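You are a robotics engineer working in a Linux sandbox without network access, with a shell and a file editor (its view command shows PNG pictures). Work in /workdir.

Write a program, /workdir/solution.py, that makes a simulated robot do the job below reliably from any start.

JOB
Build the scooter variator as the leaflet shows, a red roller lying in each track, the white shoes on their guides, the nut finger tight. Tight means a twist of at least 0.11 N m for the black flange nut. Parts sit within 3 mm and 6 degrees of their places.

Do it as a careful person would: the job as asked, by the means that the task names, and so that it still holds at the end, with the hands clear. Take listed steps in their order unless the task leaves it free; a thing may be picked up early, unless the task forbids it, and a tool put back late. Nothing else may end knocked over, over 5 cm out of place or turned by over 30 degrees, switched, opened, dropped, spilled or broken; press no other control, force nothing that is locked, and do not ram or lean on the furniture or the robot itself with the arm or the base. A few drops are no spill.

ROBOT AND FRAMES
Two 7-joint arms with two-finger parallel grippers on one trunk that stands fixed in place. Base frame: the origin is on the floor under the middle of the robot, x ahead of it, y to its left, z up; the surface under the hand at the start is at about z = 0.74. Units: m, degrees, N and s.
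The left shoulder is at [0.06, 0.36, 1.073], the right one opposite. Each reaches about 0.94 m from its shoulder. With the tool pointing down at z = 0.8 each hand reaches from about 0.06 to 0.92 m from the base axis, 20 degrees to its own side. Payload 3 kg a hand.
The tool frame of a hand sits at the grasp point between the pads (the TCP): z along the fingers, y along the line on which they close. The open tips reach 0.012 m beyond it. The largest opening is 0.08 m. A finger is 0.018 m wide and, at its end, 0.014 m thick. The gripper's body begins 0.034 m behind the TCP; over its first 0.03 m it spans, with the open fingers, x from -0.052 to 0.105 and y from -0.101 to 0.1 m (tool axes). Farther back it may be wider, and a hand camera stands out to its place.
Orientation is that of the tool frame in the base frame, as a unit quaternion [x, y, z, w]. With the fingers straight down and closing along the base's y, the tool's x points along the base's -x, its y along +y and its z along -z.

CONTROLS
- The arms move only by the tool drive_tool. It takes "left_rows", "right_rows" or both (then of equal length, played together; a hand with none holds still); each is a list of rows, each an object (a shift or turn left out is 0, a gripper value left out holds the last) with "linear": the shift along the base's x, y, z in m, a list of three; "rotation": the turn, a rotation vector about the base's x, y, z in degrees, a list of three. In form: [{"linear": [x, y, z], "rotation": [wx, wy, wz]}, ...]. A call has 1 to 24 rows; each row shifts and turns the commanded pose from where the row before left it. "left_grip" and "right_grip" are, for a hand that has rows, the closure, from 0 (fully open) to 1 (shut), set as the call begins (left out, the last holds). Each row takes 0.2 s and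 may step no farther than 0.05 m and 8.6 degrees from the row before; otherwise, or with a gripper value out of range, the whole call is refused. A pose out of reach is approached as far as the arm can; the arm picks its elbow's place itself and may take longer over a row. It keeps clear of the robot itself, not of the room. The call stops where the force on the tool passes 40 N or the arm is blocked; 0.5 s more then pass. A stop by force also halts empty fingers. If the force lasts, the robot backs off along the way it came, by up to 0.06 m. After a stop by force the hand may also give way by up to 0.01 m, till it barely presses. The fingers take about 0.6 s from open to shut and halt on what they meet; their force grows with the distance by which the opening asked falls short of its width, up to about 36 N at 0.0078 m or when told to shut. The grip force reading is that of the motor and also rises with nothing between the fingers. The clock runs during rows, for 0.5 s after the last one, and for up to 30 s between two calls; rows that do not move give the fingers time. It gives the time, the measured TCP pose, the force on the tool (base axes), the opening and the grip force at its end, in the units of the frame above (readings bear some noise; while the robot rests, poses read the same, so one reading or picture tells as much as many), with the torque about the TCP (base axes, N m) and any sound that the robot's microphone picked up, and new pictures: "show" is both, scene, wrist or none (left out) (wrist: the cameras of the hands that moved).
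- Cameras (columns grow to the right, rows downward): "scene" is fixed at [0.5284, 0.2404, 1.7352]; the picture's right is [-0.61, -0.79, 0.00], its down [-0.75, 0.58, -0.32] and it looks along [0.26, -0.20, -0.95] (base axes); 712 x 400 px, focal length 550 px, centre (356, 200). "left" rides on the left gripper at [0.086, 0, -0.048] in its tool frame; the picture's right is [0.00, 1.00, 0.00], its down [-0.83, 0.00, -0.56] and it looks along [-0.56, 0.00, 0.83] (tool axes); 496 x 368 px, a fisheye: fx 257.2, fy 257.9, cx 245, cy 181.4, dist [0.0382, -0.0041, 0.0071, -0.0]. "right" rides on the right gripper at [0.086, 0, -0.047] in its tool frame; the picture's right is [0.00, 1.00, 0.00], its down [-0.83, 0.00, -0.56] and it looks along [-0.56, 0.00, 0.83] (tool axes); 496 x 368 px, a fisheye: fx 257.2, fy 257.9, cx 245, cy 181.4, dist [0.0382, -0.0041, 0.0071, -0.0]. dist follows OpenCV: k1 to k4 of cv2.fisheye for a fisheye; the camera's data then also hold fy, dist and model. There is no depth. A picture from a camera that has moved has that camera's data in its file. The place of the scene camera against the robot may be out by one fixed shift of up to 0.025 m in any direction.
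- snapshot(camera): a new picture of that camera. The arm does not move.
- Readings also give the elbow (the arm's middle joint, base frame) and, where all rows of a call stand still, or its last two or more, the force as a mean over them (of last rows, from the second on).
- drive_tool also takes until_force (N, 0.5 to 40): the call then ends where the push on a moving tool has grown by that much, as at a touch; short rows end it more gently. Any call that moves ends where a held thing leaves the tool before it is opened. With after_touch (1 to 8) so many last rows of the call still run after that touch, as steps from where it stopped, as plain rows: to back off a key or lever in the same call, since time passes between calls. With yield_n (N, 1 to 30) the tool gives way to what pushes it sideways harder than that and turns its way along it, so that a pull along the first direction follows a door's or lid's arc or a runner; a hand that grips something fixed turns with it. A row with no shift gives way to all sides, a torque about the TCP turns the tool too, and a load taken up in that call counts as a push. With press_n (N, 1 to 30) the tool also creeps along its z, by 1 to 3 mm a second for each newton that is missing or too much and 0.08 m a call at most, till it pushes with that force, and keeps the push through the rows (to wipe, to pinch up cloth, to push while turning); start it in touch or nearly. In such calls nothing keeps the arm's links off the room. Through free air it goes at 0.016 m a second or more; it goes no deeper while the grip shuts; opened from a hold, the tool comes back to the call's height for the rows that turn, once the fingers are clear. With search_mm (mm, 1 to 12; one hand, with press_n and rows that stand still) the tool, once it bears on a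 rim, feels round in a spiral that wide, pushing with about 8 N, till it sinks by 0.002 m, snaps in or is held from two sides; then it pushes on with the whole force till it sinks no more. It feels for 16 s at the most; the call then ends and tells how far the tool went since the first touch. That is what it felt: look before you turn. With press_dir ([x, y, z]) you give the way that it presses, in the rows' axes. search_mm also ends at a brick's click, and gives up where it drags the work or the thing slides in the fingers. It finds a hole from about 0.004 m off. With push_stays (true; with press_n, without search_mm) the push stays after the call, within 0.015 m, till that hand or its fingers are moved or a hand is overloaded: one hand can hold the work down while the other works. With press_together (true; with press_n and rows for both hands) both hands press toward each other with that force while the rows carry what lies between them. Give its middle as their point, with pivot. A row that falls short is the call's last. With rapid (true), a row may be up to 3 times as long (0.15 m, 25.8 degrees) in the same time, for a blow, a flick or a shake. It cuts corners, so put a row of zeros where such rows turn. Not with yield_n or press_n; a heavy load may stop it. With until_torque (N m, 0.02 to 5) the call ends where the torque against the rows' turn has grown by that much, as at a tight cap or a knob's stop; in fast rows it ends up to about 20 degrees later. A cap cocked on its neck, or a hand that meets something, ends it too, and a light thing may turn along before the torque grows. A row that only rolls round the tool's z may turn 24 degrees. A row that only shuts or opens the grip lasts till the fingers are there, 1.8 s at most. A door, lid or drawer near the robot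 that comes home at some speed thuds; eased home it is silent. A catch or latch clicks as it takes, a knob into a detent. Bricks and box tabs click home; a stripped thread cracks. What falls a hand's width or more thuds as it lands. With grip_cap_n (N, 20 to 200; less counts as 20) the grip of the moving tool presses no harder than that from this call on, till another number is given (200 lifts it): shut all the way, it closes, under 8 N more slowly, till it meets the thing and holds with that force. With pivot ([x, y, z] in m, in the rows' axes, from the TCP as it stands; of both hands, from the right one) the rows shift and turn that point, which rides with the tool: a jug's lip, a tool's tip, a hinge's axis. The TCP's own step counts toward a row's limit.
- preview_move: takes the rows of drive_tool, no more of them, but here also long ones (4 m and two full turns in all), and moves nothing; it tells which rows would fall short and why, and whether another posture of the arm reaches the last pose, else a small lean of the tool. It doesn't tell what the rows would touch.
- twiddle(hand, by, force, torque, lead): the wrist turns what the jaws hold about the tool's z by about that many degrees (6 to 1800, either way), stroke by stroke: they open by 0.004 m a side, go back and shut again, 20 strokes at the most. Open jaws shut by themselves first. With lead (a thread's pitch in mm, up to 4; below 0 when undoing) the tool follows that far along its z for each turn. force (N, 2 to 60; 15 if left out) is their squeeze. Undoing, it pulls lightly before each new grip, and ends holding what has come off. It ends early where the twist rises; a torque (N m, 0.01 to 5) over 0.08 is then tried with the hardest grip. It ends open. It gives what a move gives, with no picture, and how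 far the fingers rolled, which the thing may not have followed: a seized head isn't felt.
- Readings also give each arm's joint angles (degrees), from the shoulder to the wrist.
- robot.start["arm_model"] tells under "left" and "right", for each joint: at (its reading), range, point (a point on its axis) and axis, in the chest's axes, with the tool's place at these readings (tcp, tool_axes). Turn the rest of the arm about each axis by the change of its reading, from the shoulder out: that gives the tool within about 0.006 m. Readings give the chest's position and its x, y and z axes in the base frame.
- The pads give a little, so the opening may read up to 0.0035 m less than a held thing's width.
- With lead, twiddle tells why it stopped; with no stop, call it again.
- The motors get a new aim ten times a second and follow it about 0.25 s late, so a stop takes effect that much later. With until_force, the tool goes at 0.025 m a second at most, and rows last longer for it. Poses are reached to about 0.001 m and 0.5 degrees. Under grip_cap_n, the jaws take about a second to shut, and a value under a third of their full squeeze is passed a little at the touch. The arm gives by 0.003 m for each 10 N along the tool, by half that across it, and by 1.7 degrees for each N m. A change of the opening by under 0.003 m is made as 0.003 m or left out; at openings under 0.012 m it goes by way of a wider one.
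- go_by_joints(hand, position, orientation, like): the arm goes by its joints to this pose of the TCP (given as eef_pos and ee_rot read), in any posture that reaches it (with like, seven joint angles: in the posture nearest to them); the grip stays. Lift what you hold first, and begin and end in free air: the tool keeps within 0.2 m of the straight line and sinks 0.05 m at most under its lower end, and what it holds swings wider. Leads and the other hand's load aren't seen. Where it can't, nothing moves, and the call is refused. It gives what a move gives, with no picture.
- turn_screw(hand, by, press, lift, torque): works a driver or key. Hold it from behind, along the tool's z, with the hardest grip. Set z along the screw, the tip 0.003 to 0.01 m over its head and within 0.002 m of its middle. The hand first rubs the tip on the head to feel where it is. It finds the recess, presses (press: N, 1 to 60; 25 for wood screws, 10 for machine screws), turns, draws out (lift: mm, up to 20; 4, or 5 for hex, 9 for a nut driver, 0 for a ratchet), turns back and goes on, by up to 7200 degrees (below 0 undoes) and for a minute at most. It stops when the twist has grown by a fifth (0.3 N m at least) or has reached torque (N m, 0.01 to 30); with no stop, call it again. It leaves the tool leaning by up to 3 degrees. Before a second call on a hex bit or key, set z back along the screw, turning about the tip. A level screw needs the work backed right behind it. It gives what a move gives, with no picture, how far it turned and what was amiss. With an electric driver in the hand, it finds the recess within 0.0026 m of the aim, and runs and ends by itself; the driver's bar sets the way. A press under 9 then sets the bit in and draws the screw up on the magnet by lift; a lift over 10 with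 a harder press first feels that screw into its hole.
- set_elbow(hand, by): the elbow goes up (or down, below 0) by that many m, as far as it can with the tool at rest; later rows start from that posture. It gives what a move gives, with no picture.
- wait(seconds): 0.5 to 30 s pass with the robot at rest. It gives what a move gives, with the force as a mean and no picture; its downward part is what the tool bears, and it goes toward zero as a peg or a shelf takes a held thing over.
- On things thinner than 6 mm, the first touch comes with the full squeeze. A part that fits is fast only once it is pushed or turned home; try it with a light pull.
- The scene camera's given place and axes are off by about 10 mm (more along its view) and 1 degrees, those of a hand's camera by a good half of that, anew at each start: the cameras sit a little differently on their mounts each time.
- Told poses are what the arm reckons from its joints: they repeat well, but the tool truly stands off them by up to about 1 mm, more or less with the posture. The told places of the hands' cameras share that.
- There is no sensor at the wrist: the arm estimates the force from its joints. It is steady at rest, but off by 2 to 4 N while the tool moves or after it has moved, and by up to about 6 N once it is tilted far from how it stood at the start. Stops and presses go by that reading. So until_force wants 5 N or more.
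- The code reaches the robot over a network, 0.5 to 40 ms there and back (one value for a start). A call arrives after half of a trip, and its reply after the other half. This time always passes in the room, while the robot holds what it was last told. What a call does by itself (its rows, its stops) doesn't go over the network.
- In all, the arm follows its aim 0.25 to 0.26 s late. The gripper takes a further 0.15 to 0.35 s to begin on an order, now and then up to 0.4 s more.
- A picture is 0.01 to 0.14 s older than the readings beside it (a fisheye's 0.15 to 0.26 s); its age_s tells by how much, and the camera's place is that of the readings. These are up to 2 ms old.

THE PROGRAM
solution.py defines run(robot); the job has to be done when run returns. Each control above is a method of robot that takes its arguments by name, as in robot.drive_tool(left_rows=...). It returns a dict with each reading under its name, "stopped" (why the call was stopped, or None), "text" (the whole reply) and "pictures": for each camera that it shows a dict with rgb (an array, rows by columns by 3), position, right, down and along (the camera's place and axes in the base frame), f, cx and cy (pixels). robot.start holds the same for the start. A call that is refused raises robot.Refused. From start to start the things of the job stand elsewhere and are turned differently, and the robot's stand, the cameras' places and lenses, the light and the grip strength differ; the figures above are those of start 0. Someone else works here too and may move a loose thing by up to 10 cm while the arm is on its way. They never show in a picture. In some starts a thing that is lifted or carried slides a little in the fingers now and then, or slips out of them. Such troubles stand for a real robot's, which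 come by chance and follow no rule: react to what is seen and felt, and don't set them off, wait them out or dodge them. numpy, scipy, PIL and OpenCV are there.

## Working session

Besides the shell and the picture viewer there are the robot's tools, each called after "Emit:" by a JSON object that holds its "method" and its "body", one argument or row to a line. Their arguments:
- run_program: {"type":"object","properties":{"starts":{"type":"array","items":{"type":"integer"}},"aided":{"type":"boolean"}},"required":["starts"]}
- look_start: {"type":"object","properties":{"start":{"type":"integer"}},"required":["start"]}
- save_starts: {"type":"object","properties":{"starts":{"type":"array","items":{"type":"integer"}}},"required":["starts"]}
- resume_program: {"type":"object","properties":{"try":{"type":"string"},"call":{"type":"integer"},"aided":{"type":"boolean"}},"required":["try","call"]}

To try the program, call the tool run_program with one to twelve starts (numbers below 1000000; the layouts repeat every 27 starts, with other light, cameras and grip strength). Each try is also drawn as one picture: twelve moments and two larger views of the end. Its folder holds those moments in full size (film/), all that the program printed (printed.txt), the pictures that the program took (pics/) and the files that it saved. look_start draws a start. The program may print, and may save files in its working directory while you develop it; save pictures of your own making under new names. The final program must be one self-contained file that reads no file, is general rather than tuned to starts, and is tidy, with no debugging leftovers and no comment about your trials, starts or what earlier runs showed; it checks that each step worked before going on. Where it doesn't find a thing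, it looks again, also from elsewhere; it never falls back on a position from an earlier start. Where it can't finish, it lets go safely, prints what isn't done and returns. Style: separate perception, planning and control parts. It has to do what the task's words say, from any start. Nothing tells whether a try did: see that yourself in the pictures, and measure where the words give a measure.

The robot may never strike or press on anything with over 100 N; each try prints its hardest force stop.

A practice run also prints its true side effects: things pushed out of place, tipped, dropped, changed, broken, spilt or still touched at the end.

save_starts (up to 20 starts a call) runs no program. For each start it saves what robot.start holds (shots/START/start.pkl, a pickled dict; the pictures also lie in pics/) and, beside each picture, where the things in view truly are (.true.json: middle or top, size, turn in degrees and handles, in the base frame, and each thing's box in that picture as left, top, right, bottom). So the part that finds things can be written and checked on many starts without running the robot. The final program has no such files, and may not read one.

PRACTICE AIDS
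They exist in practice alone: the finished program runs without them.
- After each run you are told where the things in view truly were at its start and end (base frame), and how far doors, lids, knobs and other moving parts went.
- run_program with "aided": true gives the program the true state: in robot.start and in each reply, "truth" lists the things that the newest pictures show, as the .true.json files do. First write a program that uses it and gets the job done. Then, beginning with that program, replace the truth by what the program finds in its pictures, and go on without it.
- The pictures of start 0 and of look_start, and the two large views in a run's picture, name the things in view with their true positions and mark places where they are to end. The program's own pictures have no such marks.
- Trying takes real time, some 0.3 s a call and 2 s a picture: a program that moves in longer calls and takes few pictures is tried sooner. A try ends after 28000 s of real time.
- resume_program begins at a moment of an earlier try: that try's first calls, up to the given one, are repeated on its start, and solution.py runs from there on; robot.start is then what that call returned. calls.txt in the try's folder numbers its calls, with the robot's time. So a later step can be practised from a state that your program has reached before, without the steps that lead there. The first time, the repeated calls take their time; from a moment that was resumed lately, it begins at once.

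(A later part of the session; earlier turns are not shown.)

```bash
cd /workdir; wc -l src/*.py; cat src/e_plan.py
```

```text
   171 src/a_geometry.py
   229 src/b_models.py
   293 src/c_vision.py
   506 src/d_parts.py
   542 src/e_plan.py
   176 src/f_control.py
   492 src/g_task.py
   115 src/z_debug.py
  2524 total

# ======================================================================================
# Planning: reach, clearance, grasps and ways
# ======================================================================================

DOWN = np.diag([-1.0, 1.0, -1.0])
NEVER, UNSURE = np.inf, 60.0
LEAST_TILT, MOST_TILT, CAMERA_SLANT = -34, 52, 34


def tool(position, yaw, tilt=0, toward=0):
    """A tool pose: fingers down, turned by yaw, then tilted so that they point toward a heading."""
    return pose(position, turn(-tilt * heading(toward + 90)) @ spin(yaw) @ DOWN)


def backed(frame, distance):
    """The tool pose drawn back along its fingers."""
    return frame @ pose((0, 0, -distance))


def lowest_tip(frame):
    return frame[..., 2, 3] + FINGER_TIP * frame[..., 2, 2] - 9 * abs(frame[..., 2, 0])


def body_points():
    """Points on the palm, the box behind it, the camera on its mast and the wrist's housing."""
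    across, narrow = np.linspace(-105, 105, 17), (-20, -7, 7, 20)
    palm = [lattice(xs, across, [z]) for xs, z in (((-23, -8, 8, 23), -34), ((-30, 30), -60), ((-34, 34), -95))]
    box = [lattice((-52, -40), narrow, [-44]), lattice([-54], narrow, (-65, -88))]
    mast = [lattice([x], narrow, [z]) for x, z in ((45, -76), (60, -68), (76, -57), (86, -52), (95, -47), (106, -62))]
    housing = [62 * heading(yaw) + z * UP for yaw in range(0, 360, 30) for z in (-108, -160)]
    return np.vstack(palm + box + mast + housing)


BODY = body_points()


@functools.lru_cache(maxsize=None)
def hand_points(opening):
    """Points all over the side of the hand that can meet something, in the tool frame."""
    sections = (9, 0, 14.5, FINGER_TIP), (9, 0, 14.5, -4), (10, 14, 24, -6), (12, 24, 31, -16)
    return np.vstack([BODY] + [lattice(np.linspace(-x, x, 5), side * (opening / 2 + np.linspace(inner, outer, 4)), [z])
                               for (x, inner, outer, z), side in itertools.product(sections, (-1, 1))])


SWEPT = np.vstack([BODY] + [hand_points(opening)[len(BODY):] for opening in (0, 27, 54, 80)])


class Reach:
    """What one arm can reach, and the way its tool takes between two poses. Takes stacks of poses too."""

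    UPPER_ARM, FOREARM, KINK, WRIST, OFFSET = 326.6, 392.8, 12.1, 207.0, 88.0
    EASY, LIMIT = 696.0, 711.0

    def __init__(self, side, chest):
        self.side = side
        sign = 1 if side == "left" else -1
        self.shoulder = chest + (60, 360 * sign, 0)
        self.mid_roll = -45 * sign

    def wrist(self, frame):
        axis = frame[..., :3, 2]
        back = frame[..., :3, 3] - self.WRIST * axis
        inward = np.cross(axis, np.cross(self.shoulder - back, axis))
        return back + self.OFFSET * inward / np.linalg.norm(inward, axis=-1, keepdims=True)

    def stretch(self, frame):
        return np.linalg.norm(self.wrist(frame) - self.shoulder, axis=-1)

    def backbend(self, frame):
        """How far the hand is bent up against the forearm, with the elbow up."""
        out, stretch = self.wrist(frame) - self.shoulder, self.stretch(frame)
        level = np.linalg.norm(out[..., :2], axis=-1)
        corner = (stretch ** 2 + self.FOREARM ** 2 - self.UPPER_ARM ** 2) / (2 * stretch * self.FOREARM)
        droop = np.arccos(np.clip(corner, -1, 1)) + np.radians(self.KINK) - np.arctan2(out[..., 2], level)
        ahead = (frame[..., :2, 2] * out[..., :2]).sum(-1) / level
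        return np.degrees(np.arcsin(np.clip(ahead * np.sin(droop) + frame[..., 2, 2] * np.cos(droop), -1, 1)))

    def roll(self, frame):
        """The tool's yaw, lean aside, from the middle of the wrist's range."""
        x, z = frame[..., :3, 0], frame[..., :3, 2]
        level = x[..., :2] + x[..., 2:] * z[..., :2] / (1.001 - z[..., 2:])
        return wrap(bearing(-level) - bearing(frame[..., :3, 3] - self.shoulder) - self.mid_roll)

    def yaw(self, frame):
        """The tool's yaw as the wrist would wind to it."""
        return bearing(frame[..., :3, 3] - self.shoulder) + self.mid_roll + self.roll(frame)

    def cost(self, frame):
        stretch, roll = self.stretch(frame), abs(self.roll(frame))
        cost = (np.maximum(0, stretch - self.EASY) / 6) ** 2 + (np.maximum(0, roll - 130) / 20) ** 2
        return np.where((stretch > self.LIMIT) | (roll > 154) | (self.backbend(frame) > 22), NEVER, cost)

    def way(self, start, end, stride=35, swing=8):
        """Poses from start (left out) to end, a row apart."""
        lean, last_lean = (turn_vector(turn_onto(-UP, frame[:3, 2])) for frame in (start, end))
        yaw, shift = self.yaw(start), end[:3, 3] - start[:3, 3]
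        tip, wind = last_lean - lean, self.yaw(end) - yaw
        count = int(max(np.linalg.norm(shift) / stride, (abs(wind) + np.linalg.norm(tip)) / swing)) + 1
        return [pose(start[:3, 3] + shift * t, turn(lean + tip * t) @ spin(yaw + wind * t) @ DOWN)
                for t in np.arange(1, count) / count] + [end]


class Room:
    """The free space over the bench, leaving out the part that is being handled.
    The hand is to stay CLEARANCE over things, and may come closer by give at a cost."""

    CLEARANCE = 1.5

    def __init__(self, bench, without=None, give=0):
        self.bench, self.give = bench, give
        known, unknown = bench.heights(without)
        self.maps = bench.level + np.array([np.maximum(bench.spread(known, a), bench.spread(unknown, b))
                                            for a, b in ((0, 0), (7, 0), (7, 8), (14, 8))])
        self.tight, self.wide = self.maps[0], bench.spread(self.maps[0], 48)

    def headroom(self, frame, points, loose=False, allowance=0):
        """The least height of the hand's points over what lies under them, or near them if loose, with an
        allowance over the bare bench. The points on the hand's body are far apart, and each stands for a patch."""
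        layer, points = (points[:, 2] < -30) + 2 * loose, apply(frame, points)
        under = self.maps[(layer, *self.bench.cell(points))]
        return np.min(points[..., 2] - under + allowance * (under < self.bench.level + 1), -1)

    def crowding(self, frames, points):
        lack = np.maximum(0, self.CLEARANCE - self.headroom(frames, points))
        return np.where(lack > self.give, NEVER, 5 * lack)

    def cost(self, reach, frames, points, so_far=0.0):
        """The cost so far plus that of each tool pose in a stack, for reach and clearance."""
        wrist = reach.wrist(frames)
        costs = np.where(wrist[:, 2] - 65 > self.wide[self.bench.cell(wrist)], so_far + reach.cost(frames), NEVER)
        left = costs < NEVER
        costs[left] += self.crowding(frames[left], points)
        left = costs < NEVER
        costs[left] += 0.2 * np.clip(6 - self.headroom(frames[left], points, True), 0, 10)
        return costs

    def entry_cost(self, reach, frames, opening, so_far=0.0):
        """The same for open fingers that come up to each pose along their length, and shut there."""
        costs = self.cost(reach, frames, hand_points(opening))
        left = costs < NEVER
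        costs[left] += self.crowding(frames[left], hand_points(max(0, opening - 13)))
        for back in (12, 24, 60, 105):
            left = costs < NEVER
            costs[left] = np.maximum(costs[left], self.cost(reach, backed(frames[left], back), hand_points(opening)))
        return so_far + costs

    @staticmethod
    def eased(way, levels, plateau):
        """A stack of poses raised or lowered to these levels, with ramps between them."""
        levels[[0, -1]] = np.maximum(levels[[0, -1]], way[[0, -1], 2, 3])
        apart = np.abs(np.subtract.outer(np.arange(len(way)), np.arange(len(way))))
        return shifted(way, np.outer((levels - 16 * np.maximum(apart - plateau, 0)).max(1) - way[:, 2, 3], UP))

    def route(self, reach, start, end):
        """Poses for an empty hand to pass from start to end, clear of everything however far it is open."""
        way = np.array([start] + reach.way(start, end, 12, 5))
        levels = np.maximum(way[:, 2, 3] + 14 - self.headroom(way, SWEPT, True), min(start[2, 3], end[2, 3]))
        way = self.eased(way, levels, 3)
        return [*way[:-1:3], way[-1], end]

    def carriage(self, reach, start, end, points, load):
        """The same with a load in hand. Of the ways tried it is the one on which a fall would do least harm:
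        low, over bare wood with no edge to send it rolling, and away from the bench's front and back."""
        found, uneven = [], (self.maps[2] > self.bench.level + 1) | ~self.bench.top()
        detours = [shifted(start, 55 * heading(yaw)) for yaw in range(0, 360, 30)]
        for via, share in itertools.product([start] + detours, (0.5, 1)):
            stops = start, via, pose(via[:3, 3] + share * (end[:3, 3] - via[:3, 3]), end[:3, :3]), end
            way = np.array([start] + [frame for a, b in zip(stops, stops[1:]) if not np.allclose(a, b)
                                      for frame in reach.way(a, b, 16, 7)])
            way = self.eased(way, way[:, 2, 3] + 12 - self.headroom(way, np.vstack([points, load]), True, 7), 1)
            passing = apply(way, load)
            harm = (passing[..., 2].min(1) - self.bench.level + 30 * uneven[self.bench.cell(passing)].any(1)
                    + abs(way[:, 0, 3] - self.bench.fixture[0, 3]) / 4)
            found.append((np.sum(5 + harm + np.minimum(20 * reach.cost(way), 2000)), way))
        return [*min(found, key=lambda item: item[0])[1], end]


class Grasp:
    """A way to hold a part: the fingers close along a direction, on either side of a point.

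    tips is the height of the finger tips over that point, offset the distance by which the point
    sits toward the camera, and tilt the turn that lifts the camera. cant lifts one finger and skew
    turns both about the vertical; the part gives way to these two as the fingers shut."""

    def __init__(self, part, closing, width, point, tips, tilt=0, offset=0, cant=0, skew=0):
        self.kind, self.part_pose, self.width = part.kind, part.pose, width
        self.tilt, self.offset, self.cant, self.skew = tilt, offset, cant, skew
        self.opening = width + 12 + round(abs(skew) / 4 + max(0, abs(cant) - 12) / 4)
        self.awkwardness = abs(tilt) / 12 + abs(cant) / 4 + abs(skew) / 6 + 15 * abs(closing[2]) + max(0, tips) / 2
        across = np.cross(UP, closing) / np.hypot(*closing[:2])
        square = pose(rotation=np.c_[across, closing, np.cross(across, closing)] @ turn((0, tilt, 0)))
        square[:3, 3] = point - apply(square, (offset, 0, 5))
        square[2, 3] += point[2] + tips - lowest_tip(square)
        self.held = invert(square) @ part.pose
        self.pose = pose(point, spin(skew) @ turn(cant * across)) @ pose(-point) @ square

    def is_sound(self):
        """Whether both pads reach well onto the part's sides, with nothing wider between the fingers."""
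        x, y, z = apply(self.held, self.kind.shape.points).T
        y -= (y.min() + y.max()) / 2
        if np.any((abs(x) < 9) & (z < FINGER_TIP) & (abs(y) > self.width / 2 + 1)):
            return False
        points = apply(invert(self.pose) @ self.part_pose, self.kind.shape.points)
        rims = [points[abs(y - side * self.width / 2) < 1] for side in (-1, 1)]
        sides = [np.linspace(rim, rim.mean(0), 5) for rim in rims]
        return all(np.minimum(9 - abs(side[..., 0]), FINGER_TIP - side[..., 2]).max() > 3 for side in sides)

    def aim_at(self, part):
        """Follows the part to where it has been found to lie."""
        off = invert(part.pose) @ self.part_pose
        part_pose = part.pose @ self.kind.equal(bearing(off[:3, 0]), off[2, 2] < 0)
        self.pose, self.part_pose = part_pose @ invert(self.part_pose) @ self.pose, part_pose


def fitting_grasps(part):
    """The ways to hold a part, lying the usual way, that leave its lower portion free to go in."""
    directions, width, _ = part.kind.pinches[0]
    tips = {SLEEVE: 9, ROLLER: -2.5, PLATE: 2.5, SHOE: 0.5, NUT: -2}[part.kind]
    if part.kind is ROLLER:
        styles = [(0, offset, cant) for offset in (-4.5, 4.5) for cant in (0, 3, -3, 6, -6, 9, -9)]
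    else:
        styles = [(tilt,) for tilt in ((0,) if part.kind is NUT else (0, 6, -6, 12, -12, 18, -18))]
    return [Grasp(part, part.pose[:3, :3] @ direction, width, part.middle, tips, *style)
            for direction in directions for style in styles]


def moving_grasps(part, styles):
    """The ways to hold a part, however it lies, in these styles: (depth, tilt, offset, cant, skew).
    The finger tips go down by depth from its middle. Round sides need no skew."""
    if part.kind is PLATE and part.rest == LEANING:
        found = fitting_grasps(Part(PLATE, np.eye(4)))
        for grasp in found:
            grasp.aim_at(part)
        return found
    found, heights = [], part.points[:, 2]
    for directions, width, height in part.kind.pinches:
        point = apply(part.pose, height * UP)
        closings = np.array(directions) @ part.pose[:3, :3].T
        suited = [style for style in styles if directions is not RADIAL or style[4] == 0]
        for closing, (depth, tilt, offset, cant, skew) in itertools.product(closings, suited):
            slope = 90 - angle_between(closing, UP)
            lean = abs(slope - cant)
            tips = max(-depth, heights.min() + 2.8 + (width / 2 + 21) * np.sin(np.radians(lean)) - point[2])
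            if lean < 33 and abs(cant) < abs(slope) + 13 and point[2] + tips < heights.max() - 4:
                found.append(Grasp(part, closing, width, point, tips, tilt, offset, cant, skew))
    return [grasp for grasp in found if grasp.is_sound()]


def track_grasps(part, fixture):
    """The ways to pinch a roller that is lodged on a track's walls: across the track, wherever that meets it."""
    place = part.middle - fixture[:3, 3]
    if part.kind is not ROLLER or gap(place, (0, 0)) > 40:
        return []
    found, across = [], heading(bearing(place) + 90)
    for side, floor, tilt, offset in itertools.product((1, -1), (43, 45, 47), range(-9, 10, 3), range(-12, 13, 2)):
        grasp = Grasp(part, side * across, np.ptp(part.points @ across), part.middle, floor - place[2], tilt, offset)
        grasp.awkwardness += abs(offset) / 3 + floor / 2
        found.append(grasp)
    return found


CARRYING = list(itertools.product([7], (0, 10, -10, 20, -20, 28, 36, 44), [0], [0], (0, 10, -10, 20, -20)))
CRAMPED = list(itertools.product((7, 3, 1, -1, -4), (0, 16, -16, 32, -32), (0, 6, -6), (0, 12, -12, 26, -26, 40, -40),
                                 (0, 16, -16)))
TURNING = [(7, MOST_TILT, offset, 0, 0) for offset in (0, 4, 8)]


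def releases(kind, held):
    """(cost, rest, tool pose) for each way to let go of a held part so that it comes to lie at the origin.
    Where there is no sure way, it is the least unsure one."""
< truncated lines 282-305 >
...ck of that. equals are the turns of the part, in its own frame,
    that leave it just as well seated."""

    TRACK_FINGERS = 23.0

    def __init__(self, kind, yaw=0):
        self.kind, self.yaw = kind, yaw
        position, rotation, self.narrows, self.floor, self.depth, self.slack = {
            SLEEVE: ((0, 0, 33), (0, 0, 0), (SHAFT_TOP - 12,), 47.0, -2.5, 6.0),
            ROLLER: ((26.0, 0, 38.0), (90, 0, 0), (20.0,), 46.3, 0.0, 1.3),
            PLATE: ((0, 0, 54), (0, 0, 0), (SHAFT_TOP - 54, GUIDE_TOP - 55), 0.0, -2.5, 5.5),
            SHOE: ((40.1, 0, 50.3), (0, 0, 0), (GUIDE_TOP - 50.3,), 0.0, -3.5, 6.0),
            NUT: ((0, 0, 68.3), (0, 0, 0), (SHAFT_TOP - 68.3,), 0.0, 6.7, 4.5)}[kind]
        self.pose = pose(rotation=spin(yaw)) @ pose(position, turn(rotation))
        self.entry = self.narrows[0]
        self.equals = np.array([kind.equal(angle, flipped) for flipped in (False, True)[:1 + (kind is ROLLER)]
                                for angle in range(0, 360, kind.period or (3 if kind is ROLLER else 15))])

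    def twist(self, frame):
        """How far a part at this pose is turned against the guides."""
        return wrap(bearing(frame[:3, 0]) - self.yaw, self.kind.period) if self.kind in (PLATE, SHOE) else 0

    def holds(self, frame):
        """Whether a part at this pose sits right."""
        off = invert(self.pose) @ frame
        return (np.linalg.norm(apply(off, self.kind.middle) - self.kind.middle) < 2.5
                and angle_between(off[:3, 2], UP) < 5 and abs(self.twist(frame)) < 5.9)

    def tool_pose(self, fixture, equal, held, height=0):
        """The tool pose that holds the part at a height over the seat, as far as the fingers may go down.
        Over a track, the fingers keep between the shaft and the guides."""
        frame = pose(height * UP) @ self.pose @ equal @ invert(held)
        frame[..., 2, 3] += np.maximum(0, self.floor - lowest_tip(frame))
        if self.kind is ROLLER:
            radius = (frame[..., :3, 3] + 9 * frame[..., :3, 2]) @ heading(self.yaw)
            frame = shifted(frame, np.multiply.outer(self.TRACK_FINGERS - radius, heading(self.yaw)))
        return fixture @ frame

    def cost(self, fixture, frames, held):
        """How ill each tool pose in a stack suits this seat."""
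        local = invert(fixture @ pose(rotation=spin(self.yaw))) @ frames
        tilt, inward = np.degrees(np.arccos(np.clip(-local[:, 2, 2], -1, 1))), local[:, 0, 0] < 0
        if self.kind is ROLLER:
            radius = (local @ held)[:, 0, 3]
            return np.where((tilt < 10) & (radius > 25.7) & (radius < 33), tilt / 5 + 0.5 * inward, NEVER)
        if self.kind is SHOE:
            return 3.0 * inward
        askew = (tilt > 2) | (np.hypot(local[:, 0, 3], local[:, 1, 3]) > 2)
        return np.where(askew & (self.kind is NUT), NEVER, 0.5 * (1 + frames[:, 0, 0]))


Fit = collections.namedtuple("Fit", "reach part grasp")
Ferry = collections.namedtuple("Ferry", "reach part grasp release landed")
Push = collections.namedtuple("Push", "reach part start end")


def pushers(part, yaw, bottom):
    """A stack of tool poses with the shut fingers just behind a part and over a level, to push it toward a heading."""
    leans = [(0, 0)] + list(itertools.product((15, 30, 45, 55), range(0, 360, 30)))
    frames = np.array([tool((0, 0, 0), yaw + quarter, *lean) for quarter in range(0, 360, 90) for lean in leans])
    frames[:, :3, 3] = part.middle - apply(frames, [(0, 0, FINGER_TIP - 4)])[:, 0]
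    fingers, top = hand_points(0)[len(BODY):], part.points[:, 2].max()
    frames[:, 2, 3] += bottom + 2.5 - apply(frames, fingers)[..., 2].min(1)
    frames = frames[apply(frames, BODY)[..., 2].min(1) > top + 5]
    fingers = apply(frames, fingers)
    front = np.where(fingers[..., 2] < top + 2, fingers @ heading(yaw), -np.inf).max(1)
    return shifted(frames, np.outer((part.points @ heading(yaw)).min() - 5 - front, heading(yaw)))


class Planner:
    """Chooses viewpoints, grasps, and places to set a part down within the fitting hand's reach.
    letdowns holds the part's place and the tool pose for each try that has come to nothing."""

    def __init__(self, bench, fitter, helper):
        self.bench, self.fitter, self.helper = bench, fitter, helper
        self.letdowns = []

    def tries(self, part):
        return sum(gap(place, part.middle) < 15 for place, _ in self.letdowns)

    def is_hopeful(self, part):
        """Whether a part is worth another try. A stray is in the way, and worth more of them."""
        return self.tries(part) < (9 if part.stray else 3)

    def doubts(self, frames):
        """The cost of each tool pose in a stack for being like one that came to nothing."""
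        offs = [invert(frame) @ frames for _, frame in self.letdowns]
        return sum(6 * (np.linalg.norm(off[:, :3, 3], axis=1) < 12) * (np.trace(off, axis1=1, axis2=2) > 3.9)
                   for off in offs)

    def viewpoint(self, reach, here, mount, target, distance, slant=0, taken=()):
        """(cost, tool pose) from which the camera looks down on a target at about this slant,
        and from another side than in the shots already taken."""
        yaws, extras = np.array(list(itertools.product(range(0, 360, 20), (-12, 0, 12, 24)))).T
        frames = np.array([pose(rotation=spin(yaw) @ DOWN @ turn((0, CAMERA_SLANT - slant - extra, 0)))
                           for yaw, extra in zip(yaws, extras)])
        frames[:, :3, 3] = target - apply(frames @ mount, [(0, 0, distance)])[:, 0]
        frames[:, 2, 3] += np.maximum(0, 16 - Room(self.bench).headroom(frames, SWEPT, True))
        costs = (reach.cost(frames) + abs(extras) / 8 + abs(reach.yaw(frames) - reach.yaw(here)) / 200
                 + np.linalg.norm(frames[:, :3, 3] - here[:3, 3], axis=1) / 400)
        if gap(target, self.bench.fixture[:3, 3]) > 50:
            around = target + lattice((-8, 8), (-8, 8), [0])
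            costs += [30 * self.bench.hides(around, eye).mean() for eye in (frames @ mount)[:, :3, 3]]
        for shot in taken:
            costs += 20 * np.maximum(0, (frames @ mount)[:, :3, 2] @ shot.camera[:3, 2] - 0.55)
        return costs.min(), frames[costs.argmin()]

    def picks(self, reach, room, grasps):
        """(cost, grasp) for those of the grasps that this arm can make, best first."""
        found = []
        for opening in {grasp.opening for grasp in grasps}:
            alike = [grasp for grasp in grasps if grasp.opening == opening]
            frames = np.array([grasp.pose for grasp in alike])
            costs = room.entry_cost(reach, frames, opening, self.doubts(frames))
            found += [(cost + grasp.awkwardness, grasp) for cost, grasp in zip(costs, alike) if cost < NEVER]
        return sorted(found, key=lambda item: item[0])

    def seating(self, room, seat, held):
        """(cost, equal): the best of the seat's equal turns for a part held this way."""
        frames = seat.tool_pose(self.bench.fixture, seat.equals, held)
        costs = room.cost(self.fitter, frames, BODY, seat.cost(self.bench.fixture, frames, held))
        return costs.min(), seat.equals[costs.argmin()]

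    def fitting(self, part, seat):
        """(cost, grasp) with which the fitting hand can take the part straight to its seat."""
        room, best = Room(self.bench, part), (NEVER, None)
        for cost, grasp in self.picks(self.fitter, room, fitting_grasps(part) if part.rest == 0 else []):
            if cost < best[0]:
                cost += self.seating(room, seat, grasp.held)[0]
            if cost < best[0]:
                best = cost, grasp
        return best

    def margins(self, room, part):
        """Per cell, how much bare wood would be left round a part that lay there."""
        bare = (self.bench.wood | self.bench.under(part)) & (room.tight < self.bench.level + 1)
        return cv2.distanceTransform(bare.astype(np.uint8), cv2.DIST_L2, 5) * self.bench.STEP - part.kind.radius

    def spots(self, room, part):
        """A stack of poses on free places within the fitting hand's reach, and their costs."""
        bench, margin = self.bench, self.margins(room, part)
        found = [(gap(place, part.middle) / 80 + max(0, 45 - free) / 20, pose(place, spin(yaw)))
                 for place, free in zip(bench.cells[::8, ::8].reshape(-1, 3), margin[::8, ::8].ravel())
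                 if free > 14 and self.fitter.stretch(tool(place + 15 * UP, 0)) < Reach.EASY
                 for yaw in range(0, 360, 30)]
        return np.reshape([spot for _, spot in found], (-1, 4, 4)), np.array([cost for cost, _ in found])

    def prospects(self, room, seat, rest, spots):
        """For each spot, the cost of the next step with a part that lies there this way:
        fitting it, or else turning it over."""
        kind = seat.kind
        part = Part(kind, kind.rests[rest][0], rest)
        if rest == 0:
            steps = [(grasp.awkwardness + self.seating(room, seat, grasp.held)[0], self.fitter, grasp)
                     for grasp in fitting_grasps(part)]
        else:
            steps = [(grasp.awkwardness + cost, reach, grasp) for grasp in moving_grasps(part, TURNING)
                     for cost, after, _ in releases(kind, grasp.held)
                     if cost < UNSURE and kind.quarter_turns(after) < kind.quarter_turns(rest)
                     for reach in (self.fitter, self.helper)]
        costs = [room.entry_cost(reach, spots @ grasp.pose, grasp.opening + 4, cost)
                 for cost, reach, grasp in sorted(steps, key=lambda step: round(step[0], 2))[:10]]
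        return np.min(costs + [np.full(len(spots), NEVER)], 0)

    def landing(self, room, part, seat, holds):
        """The ferry by the best of these holds (cost, reach, grasp, held): the tool pose at which
        to let go, and how the part will then lie; or None."""
        kind, best, prospects = part.kind, (NEVER, None), {}
        spots, spot_costs = self.spots(room, part)
        ways = [(cost + extra + 20 * kind.quarter_turns(rest), reach, grasp, held, rest, frame)
                for cost, reach, grasp, held in holds for extra, rest, frame in releases(kind, held)]
        for cost, reach, grasp, held, rest, frame in sorted(ways, key=lambda way: way[0]):
            if cost + 1.5 > best[0] or len(spots) == 0:
                break
            if rest not in prospects:
                prospects[rest] = spot_costs + self.prospects(room, seat, rest, spots)
            frames = spots @ frame
            costs = cost + prospects[rest] + abs(reach.yaw(frames) - reach.yaw(part.pose @ invert(held))) / 120
            costs = room.cost(reach, frames, hand_points(grasp.opening), np.where(costs < best[0], costs, NEVER))
            if costs.min() < best[0]:
                k = costs.argmin()
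                best = costs[k], Ferry(reach, part, grasp, frames[k], Part(kind, spots[k] @ kind.rests[rest][0], rest))
        return best[1]

    def ferrying(self, part, seat, grasps, give=0):
        """The ferry by one of these grasps for a part that can't be fitted as it lies, or None."""
        room, holds = Room(self.bench, part, give), {}
        for reach in (self.helper, self.fitter):
            for cost, grasp in self.picks(reach, room, grasps):
                outcomes = releases(part.kind, grasp.held) if grasp.tilt == MOST_TILT else []
                style = (reach.side, grasp.tilt, grasp.offset, grasp.width, *(rest for _, rest, _ in outcomes))
                holds.setdefault(style, (cost, reach, grasp, grasp.held))
        return self.landing(Room(self.bench, part), part, seat, holds.values())

    def pushing(self, part):
        """The push that slides a hemmed-in part farthest into the open, by another way than before; or None.
        For one that is lodged in the pulley, a short nudge is better than none."""
        bench, room, bottom = self.bench, Room(self.bench, part), part.points[:, 2].min()
        margin, best = self.margins(room, part), (NEVER, None)
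        is_lodged = bottom > bench.level + BASE_TOP + 3
        bottom = max(bottom, is_lodged * (bench.level + RIM_TOP))
        if part.points[:, 2].max() < bottom + 4:
            return None
        tried = [bearing(place - frame[:3, 3]) for place, frame in self.letdowns if gap(place, part.middle) < 15]

        def plight(place):
            away = min(np.linalg.norm(place - reach.shoulder) for reach in (self.fitter, self.helper))
            return max(0, 35 - margin[bench.cell(place)]) / 4 + max(0, away - 850) / 6

        for yaw, length in itertools.product(range(0, 360, 15), (8, 25, 50, 80)):
            shift = length * heading(yaw)
            gain = plight(part.middle) - plight(part.middle + shift) - length / 40
            cost = sum(max(0, 120 - abs(wrap(yaw - before))) / 5 for before in tried) - gain
            passing = part.points + np.linspace(shift / 4, shift, 8)[:, None]
            is_free = np.mean(room.tight[bench.cell(passing)] > bottom + 3) < 0.01
            helps = (is_free or length < 10) if is_lodged else (is_free and gain > 1)
            if cost > best[0] or not helps:
                continue
            starts = pushers(part, yaw, bottom)
            for reach in (self.helper, self.fitter):
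                costs = room.entry_cost(reach, starts, 0, cost + 3 * (1 + starts[:, 2, 2]))
                for share in (0.25, 0.5, 0.75, 1):
                    passed = shifted(starts, share * (length + 5) * heading(yaw))
                    costs[room.cost(reach, passed, hand_points(0), costs) == NEVER] = NEVER
                if costs.min() < best[0]:
                    start = starts[costs.argmin()]
                    best = costs.min(), Push(reach, part, start, shifted(start, (length + 5) * heading(yaw)))
        return best[1]

    def next_move(self, parts, seat):
        """The move for the part that is best taken next, or None."""
        def rank(option):
            cost, _, part = option
            in_the_way = gap(part.middle, self.bench.fixture[:3, 3]) < 60
            return not in_the_way, self.tries(part), part.score < SURE_MATCH, cost, part.rest != 0, -part.score

        for _, grasp, part in sorted([(*self.fitting(part, seat), part) for part in parts], key=rank):
            move = (self.tries(part) % 3 == 2 and self.pushing(part) or grasp and Fit(self.fitter, part, grasp)
                    or self.ferrying(part, seat, moving_grasps(part, CARRYING + (TURNING if part.rest != 0 else [])))
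                    or self.ferrying(part, seat, moving_grasps(part, CRAMPED), 3)
                    or self.ferrying(part, seat, track_grasps(part, self.bench.fixture), 3) or self.pushing(part))
            if move:
                return move
        return None

    def turning(self, part):
        """The upright grasp on a part on the shaft that leaves the wrist most room to turn it."""
        return min(fitting_grasps(part), key=lambda grasp: (abs(grasp.tilt), abs(self.fitter.roll(grasp.pose) - 30)))
```

```bash
cd /workdir; cat src/g_task.py
```

```text
# ======================================================================================
# The job
# ======================================================================================

BENCH_LEVEL = 740.0
PLATE_PLAY = 0.7
THREAD_PITCH, NUT_TORQUE, NUT_SQUEEZE, NUT_CLEARANCE = 1.25, 0.3, 30, 31
STEPS = ([Seat(SLEEVE)], [Seat(ROLLER, yaw) for yaw in TRACKS], [Seat(PLATE)],
         [Seat(SHOE, yaw) for yaw in GUIDES], [Seat(NUT)])


class Job:
    """Builds the variator step by step, checking each step before the next."""

    ATTEMPTS = 10

    def __init__(self, robot):
        self.robot = robot
        self.fitter, self.helper = Hand(robot, "left"), Hand(robot, "right")
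        self.busy = self.fitter
        self.bench = self.planner = None
        self.steps = list(STEPS)
        self.posts, self.reference = [], []

    # ---- getting about ----

    def park(self, hand):
        shoulder = hand.reach.shoulder
        goal = tool(shoulder + (440, np.sign(shoulder[1]) * 60, -70), 0)
        if hand.is_wound:
            hand.unwind(goal, BENCH_LEVEL + 220)
        elif np.linalg.norm(hand.pose - goal) > 5:
            hand.move(shifted(hand.pose, max(0, BENCH_LEVEL + 170 - hand.pose[2, 3]) * UP), goal)

    def make_way_for(self, hand):
        self.park(self.helper if hand is self.fitter else self.fitter)
        self.busy = hand

    def travel(self, hand, goal, opening=None):
        self.make_way_for(hand)
        if hand.is_wound:
            self.park(hand)
        room = Room(self.bench)
        if hand.grasp:
            points, load = hand_points(round(hand.opening)), apply(hand.held, hand.grasp.kind.shape.points)
            hand.move(*room.carriage(hand.reach, hand.pose, goal, points, load))
        else:
            hand.move(*room.route(hand.reach, hand.pose, goal), opening=opening)

    # ---- looking ----

    def look(self, hand):
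        shot = hand.look()
        load = [(hand.grasp.kind.shape, shot.hand @ hand.held)] if hand.grasp else []
        return shot.among(self.bench.bodies() + load)

    def fixture_in(self, shot):
        """The fixture's pose as this shot shows it, which takes in the arm's own error there."""
        fixture = self.bench.fixture
        return refine([shot], self.bench.shape, fixture, fixture @ pose((0, 0, 50)), [1, 1, 0.7, 0.15, 0.15, 0.3])

    def trued(self, shot):
        """The shot with its pose corrected, so that it shows the fixture where that is known to be."""
        shot.hand = self.bench.fixture @ invert(self.fixture_in(shot)) @ shot.hand
        return shot

    def view_from(self, post):
        """A shot of the variator from one of the posts, which are the same every time."""
        self.travel(self.fitter, post, Hand.SPAN)
        return self.trued(self.look(self.fitter))

    def overviews(self):
        """Pictures of the whole bench: those of the start, then new ones from other places."""
        for name in ("left", "right", "scene"):
            yield Picture(self.robot.start["pictures"][name])
        for ahead, hand in itertools.product((560, 640), (self.fitter, self.helper)):
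            self.make_way_for(hand)
            hand.move(tool((ahead, 0.4 * hand.reach.shoulder[1], BENCH_LEVEL + 280), 180, 25, 0))
            yield hand.look()

    def calibrate(self, hand, fixture, views):
        self.make_way_for(hand)
        shots = []
        for offset, yaw, tilt, toward, opening in views:
            hand.move(tool(fixture[:3, 3] + offset, yaw, tilt, toward), opening=opening)
            shots.append(hand.look())
        hand.mount, base, pulley, score = calibrate(shots, fixture)
        if score < 0.5:
            raise Setback("the pulley can't be made out")
        hand.wood = wood_chroma(shots, base)
        return base, pulley

    def find_fixture(self):
        """Finds the fixture, and by looking at it from all sides, how each camera sits on its hand."""
        for picture in self.overviews():
            rough = find_base(picture, picture.told, np.array([650, 0, BENCH_LEVEL]), 450)
            if rough is None:
                continue
            try:
                rough, _ = self.calibrate(self.helper, rough, [
                    ((-35, -20, 140), 10, 13, 30, 80), ((-35, -20, 140), 100, 15, 30, 20),
                    ((-25, -10, 130), 160, 17, 30, 48), ((-15, -5, 120), 210, 30, 30, 80)])
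                base, pulley = self.calibrate(self.fitter, rough, [
                    ((-10, 2, 120), 80, 0, 0, 80), ((-10, 2, 120), -10, 0, 0, 48), ((-10, 2, 120), -100, 0, 0, 80),
                    ((-10, 2, 120), -190, 0, 0, 20), ((-20, 8, 120), -200, 30, -20, 80)])
                return Bench(pose(pulley[:3, 3], spin(bearing(pulley[:3, 0]))), base)
            except SETBACKS as setback:
                print(f"Setback: {setback}.")
        raise Setback("the fixture is not to be found")

    def survey(self):
        """Looks over the bench on both sides of the fixture."""
        centre = self.bench.fixture[:3, 3]
        views = [(self.fitter, (-45, 260, 170), 30, 0), (self.fitter, (-165, 140, 170), 20, 0),
                 (self.helper, (-65, -140, 150), 30, 20), (self.helper, (-35, -310, 150), 30, 0),
                 (self.helper, (-125, -260, 210), 25, 0)]
        for hand, offset, tilt, toward in views:
            self.make_way_for(hand)
            high = shifted(hand.pose, max(0, centre[2] + 150 - hand.pose[2, 3]) * UP)
            hand.move(high, tool(centre + offset, 180 + toward, tilt, toward), opening=Hand.SPAN)
            shot = self.look(hand)
            self.bench.map_wood(shot)
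            self.bench.find_racks(shot)
            self.bench.observe(shot.among(self.bench.bodies()))

    def inspect(self, place, distance):
        """Takes in a shot of a place from above, by whichever hand gets there more easily."""
        target = place * (1, 1, 0) + (self.bench.level + (BASE_TOP + 1) * self.bench.is_on_fixture(place, 8)) * UP
        cost, frame, hand = min(((*self.planner.viewpoint(hand.reach, hand.pose, hand.mount, target, distance), hand)
                                 for hand in (self.fitter, self.helper)), key=lambda view: view[0])
        if cost < NEVER:
            self.travel(hand, frame, Hand.SPAN)
            self.bench.observe(self.look(hand))

    def study(self, hand, part):
        """Slanting shots of a part from three sides, which tell how it has come to lie."""
        shots = []
        for _ in range(3):
            cost, frame = self.planner.viewpoint(hand.reach, hand.pose, hand.mount, part.middle, 130,
                                                 CAMERA_SLANT, shots)
            if cost < NEVER:
                self.travel(hand, frame, Hand.SPAN)
                shots.append(self.look(hand))
        return shots

    def lookouts(self, kind):
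        """(place, distance) for each look in a search: at the parts that this kind may have been taken
        for, then all over the bench, nearest places first, and once more with less taken for granted."""
        centre, last = self.bench.fixture[:3, 3], self.busy.pose[:3, 3]
        places = sorted((centre + (x, y, 0) for x in (-140, 90) for y in (-440, -280, -120, 0, 120, 280)),
                        key=lambda place: gap(place, last))
        for distance in (260, 190):
            for part in sorted(self.bench.parts, key=lambda part: part.score):
                if part.kind.tint == kind.tint and part.score < CLEAR_MATCH:
                    yield part.middle, 150
            yield from ((place, distance) for place in places)
            self.bench.upset.add(kind)
            for part in self.bench.parts:
                part.score = min(part.score, FAIR_MATCH)

    def choose(self, seat):
        """The next move toward filling a seat. Searches the bench for as long as there is none."""
        for lookout in self.lookouts(seat.kind):
            hopeful = [part for part in self.bench.of_kind(seat.kind) if self.planner.is_hopeful(part)]
            move = self.planner.next_move(hopeful, seat)
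            if move is not None:
                return move
            self.inspect(*lookout)
        move = self.planner.next_move(self.bench.of_kind(seat.kind), seat)
        if move is None:
            raise Setback(f"no {seat.kind.name} is to be seen within reach")
        return move

    # ---- taking up and setting down ----

    def locate(self, hand, part, grasp):
        """Comes up to a part and measures it from two distances; None if it isn't as it was known.
        A stray has just been measured from the posts."""
        if part.stray:
            self.travel(hand, backed(grasp.pose, 105), grasp.opening)
            return part
        around = self.study(hand, part) if part.kind in self.bench.upset and part.kind.tint == "grey" else []
        self.travel(hand, backed(grasp.pose, 105), grasp.opening)
        far = self.look(hand)
        hand.move(backed(grasp.pose, 42))
        near = self.look(hand)
        around = [shot for shot in around + [far] if showing(shot, part)[1] > 0.5] or [far]
        seen = self.bench.identify(around + [near], near.pixels(part.anchor), self.bench.loose_kinds(part.kind.tint))
        self.bench.parts.remove(part)
        if seen is None:
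            self.bench.observe(far)
        else:
            seen.score = 1.0
            self.bench.add(seen)
        self.bench.observe(near)
        same = seen in self.bench.parts and (seen.kind, seen.rest) == (part.kind, part.rest)
        return seen if same and np.linalg.norm(seen.middle - part.middle) < 7 else None

    def pick(self, hand, part, grasp, slack):
        """Takes hold of a part, its width within slack of what is meant.
        Returns False, and leaves it alone, if it has to be taken another way."""
        self.planner.letdowns.append((part.middle, grasp.pose))
        part = self.locate(hand, part, grasp)
        if part is None:
            return False
        grasp.aim_at(part)
        if (Room(self.bench, part).headroom(grasp.pose, hand_points(grasp.opening)) < -2.5
                or max(hand.reach.stretch(backed(grasp.pose, back)) for back in (0, 24)) > Reach.LIMIT + 3):
            return False
        hand.move(backed(grasp.pose, 24))
        if not hand.feel(grasp.pose) and np.linalg.norm(hand.pose[:3, 3] - grasp.pose[:3, 3]) > 2.5:
            raise Setback(f"the fingers met something at the {part.kind.name}")
        hand.hold_at(grasp.pose, 1.0)
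        held = grasp.held.copy()
        held[[0, 2], 3] = (invert(hand.pose) @ grasp.pose @ held)[[0, 2], 3]
        if hand.grip(grasp, held, slack) > 1.6 and not hand.feel(shifted(hand.pose, 8 * UP), 12):
            hand.set_opening(grasp.opening)
            raise Setback(f"the fingers caught something fixed beside the {part.kind.name}")
        self.planner.letdowns.pop()
        self.bench.take(part)
        return True

    def put_down(self, hand, frame, part):
        self.travel(hand, shifted(frame, 6 * UP))
        spare = apply(frame, hand_points(round(hand.opening)))[:, 2].min() - self.bench.level
        hand.feel(shifted(frame, -min(4, spare - 1) * UP), 6, 2.5)
        hand.set_opening(hand.opening + 12)
        self.bench.add(part)
        hand.withdraw(30)

    def push(self, hand, part, start, end):
        """Slides a part along with the shut fingers, and looks at where it has got to."""
        self.planner.letdowns.append((part.middle, start))
        if not part.stray:
            self.inspect(part.middle, 150)
        if part in self.bench.parts:
            self.travel(hand, backed(start, 60), 0)
            hand.move(backed(start, 24))
            if hand.feel(start):
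                hand.feel(end)
            self.bench.parts.remove(part)
            self.bench.upset.add(part.kind)
            hand.withdraw(40)
            self.inspect(part.middle + end[:3, 3] - start[:3, 3], 170)

    def fetch(self, seat):
        """Gets a part for this seat into the fitting hand, by way of a nearer place if need be."""
        for _ in range(10):
            move = self.choose(seat)
            hand = self.fitter if move.reach is self.fitter.reach else self.helper
            if isinstance(move, Push):
                self.push(hand, move.part, move.start, move.end)
            elif isinstance(move, Ferry):
                if self.pick(hand, move.part, move.grasp, 7):
                    self.put_down(hand, move.release, move.landed)
            elif self.pick(hand, move.part, move.grasp, 1.6):
                self.measure_held(lifted=False)
                return
            if move.part.stray:
                raise Setback(f"a {seat.kind.name} had strayed onto the fixture")
        raise Setback(f"the {seat.kind.name} didn't come within reach")

    # ---- fitting ----

    def measure_held(self, lifted):
        """Measures how the part sits in the fitting hand; returns the shot."""
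        hand = self.fitter
        shot = self.look(hand)
        held, score = in_hand(shot, hand.grasp.kind, hand.held, lifted)
        if hand.grasp.kind is ROLLER:
            return shot
        if score > FAIR_MATCH:
            hand.held = held
        elif score > 0 and lifted:
            raise Setback(f"the {hand.grasp.kind.name} has shifted in the fingers")
        return shot

    def sight(self):
        """Measures how the part sits in the fingers now; returns the fixture's pose as seen with it."""
        return self.fixture_in(self.measure_held(lifted=True))

    def approach(self, seat):
        """Brings the held part over its seat; returns the seat's turn that it is aimed at, and the fixture."""
        hand, fixture = self.fitter, self.bench.fixture
        for looked in (False, True, True, True):
            cost, equal = self.planner.seating(Room(self.bench), seat, hand.held)
            if cost == NEVER:
                break
            frame = seat.tool_pose(fixture, equal, hand.held, seat.entry + 20)
            if looked and np.linalg.norm(turn_vector(frame @ invert(hand.pose))) < 16:
                return equal, fixture
            self.travel(hand, frame)
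            fixture = self.sight()
        raise Setback(f"the {seat.kind.name} sits badly in the fingers")

    def press_down(self, frame, slack):
        """Lowers the held part to a tool pose, feeling for the way where it catches; returns whether it got there."""
        hand = self.fitter
        for searching in (False, False, True, False, True, False):
            if searching:
                hand.search(2)
                frame = pose((*hand.pose[:2, 3], frame[2, 3]), frame[:3, :3])
            else:
                hand.feel(frame, 7)
            if hand.pose[2, 3] < frame[2, 3] + slack:
                return True
        return False

    def lower(self, seat, equal, fixture):
        """Lowers the held part into its seat, with a look before each narrow; returns whether it got there."""
        hand = self.fitter
        for height in seat.narrows:
            if not self.press_down(seat.tool_pose(fixture, equal, hand.held, height + 6), 2):
                return False
            if hand.pose[2, 3] > seat.tool_pose(fixture, equal, hand.held, height)[2, 3]:
                fixture = self.sight()
                hand.hold_at(seat.tool_pose(fixture, equal, hand.held, height + 3))
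        return self.press_down(seat.tool_pose(fixture, equal, hand.held, seat.depth), seat.slack)

    def draw_back(self):
        """Lets go of a part in the variator, and looks at it from there."""
        hand = self.fitter
        hand.set_opening(hand.opening + 6)
        hand.rise(45)
        hand.set_opening(50)
        return self.trued(self.look(hand))

    def insert(self, seat):
        hand = self.fitter
        for _ in range(3):
            equal, fixture = self.approach(seat)
            if self.lower(seat, equal, fixture):
                break
            hand.feel(shifted(hand.pose, (seat.entry + 20) * UP), 20)
        else:
            raise Setback(f"the {seat.kind.name} doesn't go in")
        if seat.kind is NUT:
            hand.twiddle(NUT_TORQUE, THREAD_PITCH, NUT_CLEARANCE)
        self.bench.seated.append(seat)
        if self.evidence(seat, [self.draw_back()]) < SURE_MATCH:
            self.verify([seat])

    def straddle(self, part):
        """Brings the open fingers down on either side of a part on the shaft; returns whether they got there."""
        hand, grasp = self.fitter, self.planner.turning(part)
        above = shifted(grasp.pose, (hand.pose[2, 3] - grasp.pose[2, 3]) * UP)
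        hand.move(above, backed(grasp.pose, 22), opening=grasp.opening)
        return hand.feel(grasp.pose)

    def square_plate(self):
        """Turns the ramp plate until its notches are centred on the guides, as the shoes need."""
        hand, fixture, seat = self.fitter, self.bench.fixture, Seat(PLATE)

        def twist(shots):
            plate = on_seat(shots, PLATE, fixture @ seat.pose)
            return seat.twist(invert(fixture) @ plate.pose) if plate.score > SEAT_MATCH else 0

        for _ in range(4):
            if abs(twist([self.view_from(post) for post in self.posts])) < PLATE_PLAY:
                return
            if self.straddle(Part(PLATE, fixture @ seat.pose)):
                hand.set_opening(0)
                for _ in range(2):
                    hand.turn_by(-twist([self.trued(self.look(hand))]))
                hand.set_opening(hand.opening + 12)
            hand.rise(45)

    def tighten(self, seat):
        """Turns the nut until it sits low on its thread and stands fast against the fingers."""
        hand = self.fitter
        for _ in range(6):
            nut = on_shaft([self.view_from(self.posts[1])], self.bench.fixture)
            if nut.score < FAIR_MATCH:
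                break
            self.straddle(nut)
            tight = seat.holds(invert(self.bench.fixture) @ nut.pose) and hand.wrench(90, NUT_SQUEEZE)
            if not tight:
                hand.twiddle(NUT_TORQUE, THREAD_PITCH, NUT_CLEARANCE)
            hand.rise(40)
            if tight:
                return
        raise Setback("the nut doesn't come tight")

    # ---- checking ----

    def evidence(self, seat, shots):
        """How clearly the shots show a part that sits right in a seat, or the nut on its thread."""
        if seat.kind is NUT:
            return on_shaft(shots, self.bench.fixture).score
        part = on_seat(shots, seat.kind, self.bench.fixture @ seat.pose)
        return part.score * seat.holds(invert(self.bench.fixture) @ part.pose)

    def review(self, seats):
        """Looks at the variator from above and from the side, and notes which of these seats are filled."""
        shots = [self.view_from(post) for post in self.posts]
        bodies = self.bench.bodies() + [(seat.kind.shape, self.bench.fixture @ seat.pose) for seat in seats]
        allowing = [shot.among(bodies) for shot in shots]
        filled = [seat for seat in seats if self.evidence(seat, allowing) > SEAT_MATCH]
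        self.bench.seated = [seat for seat in self.bench.seated if seat not in seats] + filled
        return shots

    def verify(self, seats):
        shots = self.review(seats)
        if self.unfilled(seats):
            raise Setback(f"a {seats[0].kind.name} doesn't sit right")
        return shots

    def unfilled(self, seats):
        return [seat for seat in seats if self.bench is None or seat not in self.bench.seated]

    # ---- the whole ----

    def prepare(self):
        self.bench = self.find_fixture()
        self.planner = Planner(self.bench, self.fitter.reach, self.helper.reach)
        hand, middle = self.fitter, apply(self.bench.fixture, PLATE_TOP * UP)
        self.survey()
        self.posts = [self.planner.viewpoint(hand.reach, tool(middle, -90), hand.mount, middle, *view)[1]
                      for view in ((160, 0), (142, CAMERA_SLANT))]
        self.reference = self.review([])

    def let_go(self):
        """Sets down what the busy hand holds, and draws it back."""
        hand = self.busy
        if hand.grasp:
            part = Part(hand.grasp.kind, hand.pose @ hand.held)
            seat = STEPS[KINDS.index(part.kind)][0]
            ferry = self.planner.landing(Room(self.bench), part, seat, [(0, hand.reach, hand.grasp, hand.held)])
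            if ferry is None:
                raise Setback(f"there is no room to set the {part.kind.name} down")
            return self.put_down(hand, ferry.release, ferry.landed)
        hand.set_opening(min(max(hand.opening + 6, 24), Hand.SPAN))
        if lowest_tip(hand.pose) < self.bench.level + SHAFT_TOP + 20 and not hand.fell_short:
            hand.withdraw(30)

    def recover(self, seats):
        """After a setback: frees the hand, and looks at how things lie where it happened."""
        place = self.busy.pose[:3, 3]
        self.bench.upset.add(seats[0].kind)
        self.let_go()
        self.inspect(place, 230)
        if seats[0].kind is SHOE and self.unfilled(seats) == seats:
            self.square_plate()
        self.bench.compare(self.review(seats), self.reference, seats[0].kind)

    def complete(self, seats):
        """Does one step of the leaflet."""
        for attempt in range(self.ATTEMPTS + len(seats)):
            try:
                if attempt:
                    self.recover(seats)
                for seat in self.unfilled(seats):
                    self.fetch(seat)
                    self.insert(seat)
                if seats[0].kind is PLATE:
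                    self.square_plate()
                if seats[0].kind is NUT:
                    self.tighten(seats[0])
                self.reference = self.verify(seats)
                self.bench.parts = [part for part in self.bench.parts if part.kind is not seats[0].kind]
                return
            except SETBACKS as setback:
                print(f"Setback: {setback}.")
        raise Setback(f"the {seats[0].kind.name} step keeps going wrong")

    def stand_clear(self):
        """Leaves both hands empty and away from the work, as far as that can be done."""
        actions = [self.let_go] if self.busy.opening < Hand.SPAN - 5 else []
        for action in actions + [functools.partial(self.park, hand) for hand in (self.busy, self.fitter, self.helper)]:
            try:
                action()
            except SETBACKS as setback:
                print(f"Setback: {setback}.")

    def run(self):
        try:
            self.prepare()
            while self.steps:
                self.complete(self.steps[0])
                self.steps.pop(0)
            print("The variator is built and its nut is tight.")
        except SETBACKS as setback:
            left = [f"fitting the {seats[0].kind.name} ({len(self.unfilled(seats))} of {len(seats)} to go)"
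                    for seats in self.steps if self.unfilled(seats)]
            print(f"Giving up, as {setback}. Not done: {', '.join(left + ['making sure that the nut is tight'])}.")
        finally:
            self.stand_clear()


def run(robot):
    Job(robot).run()
```

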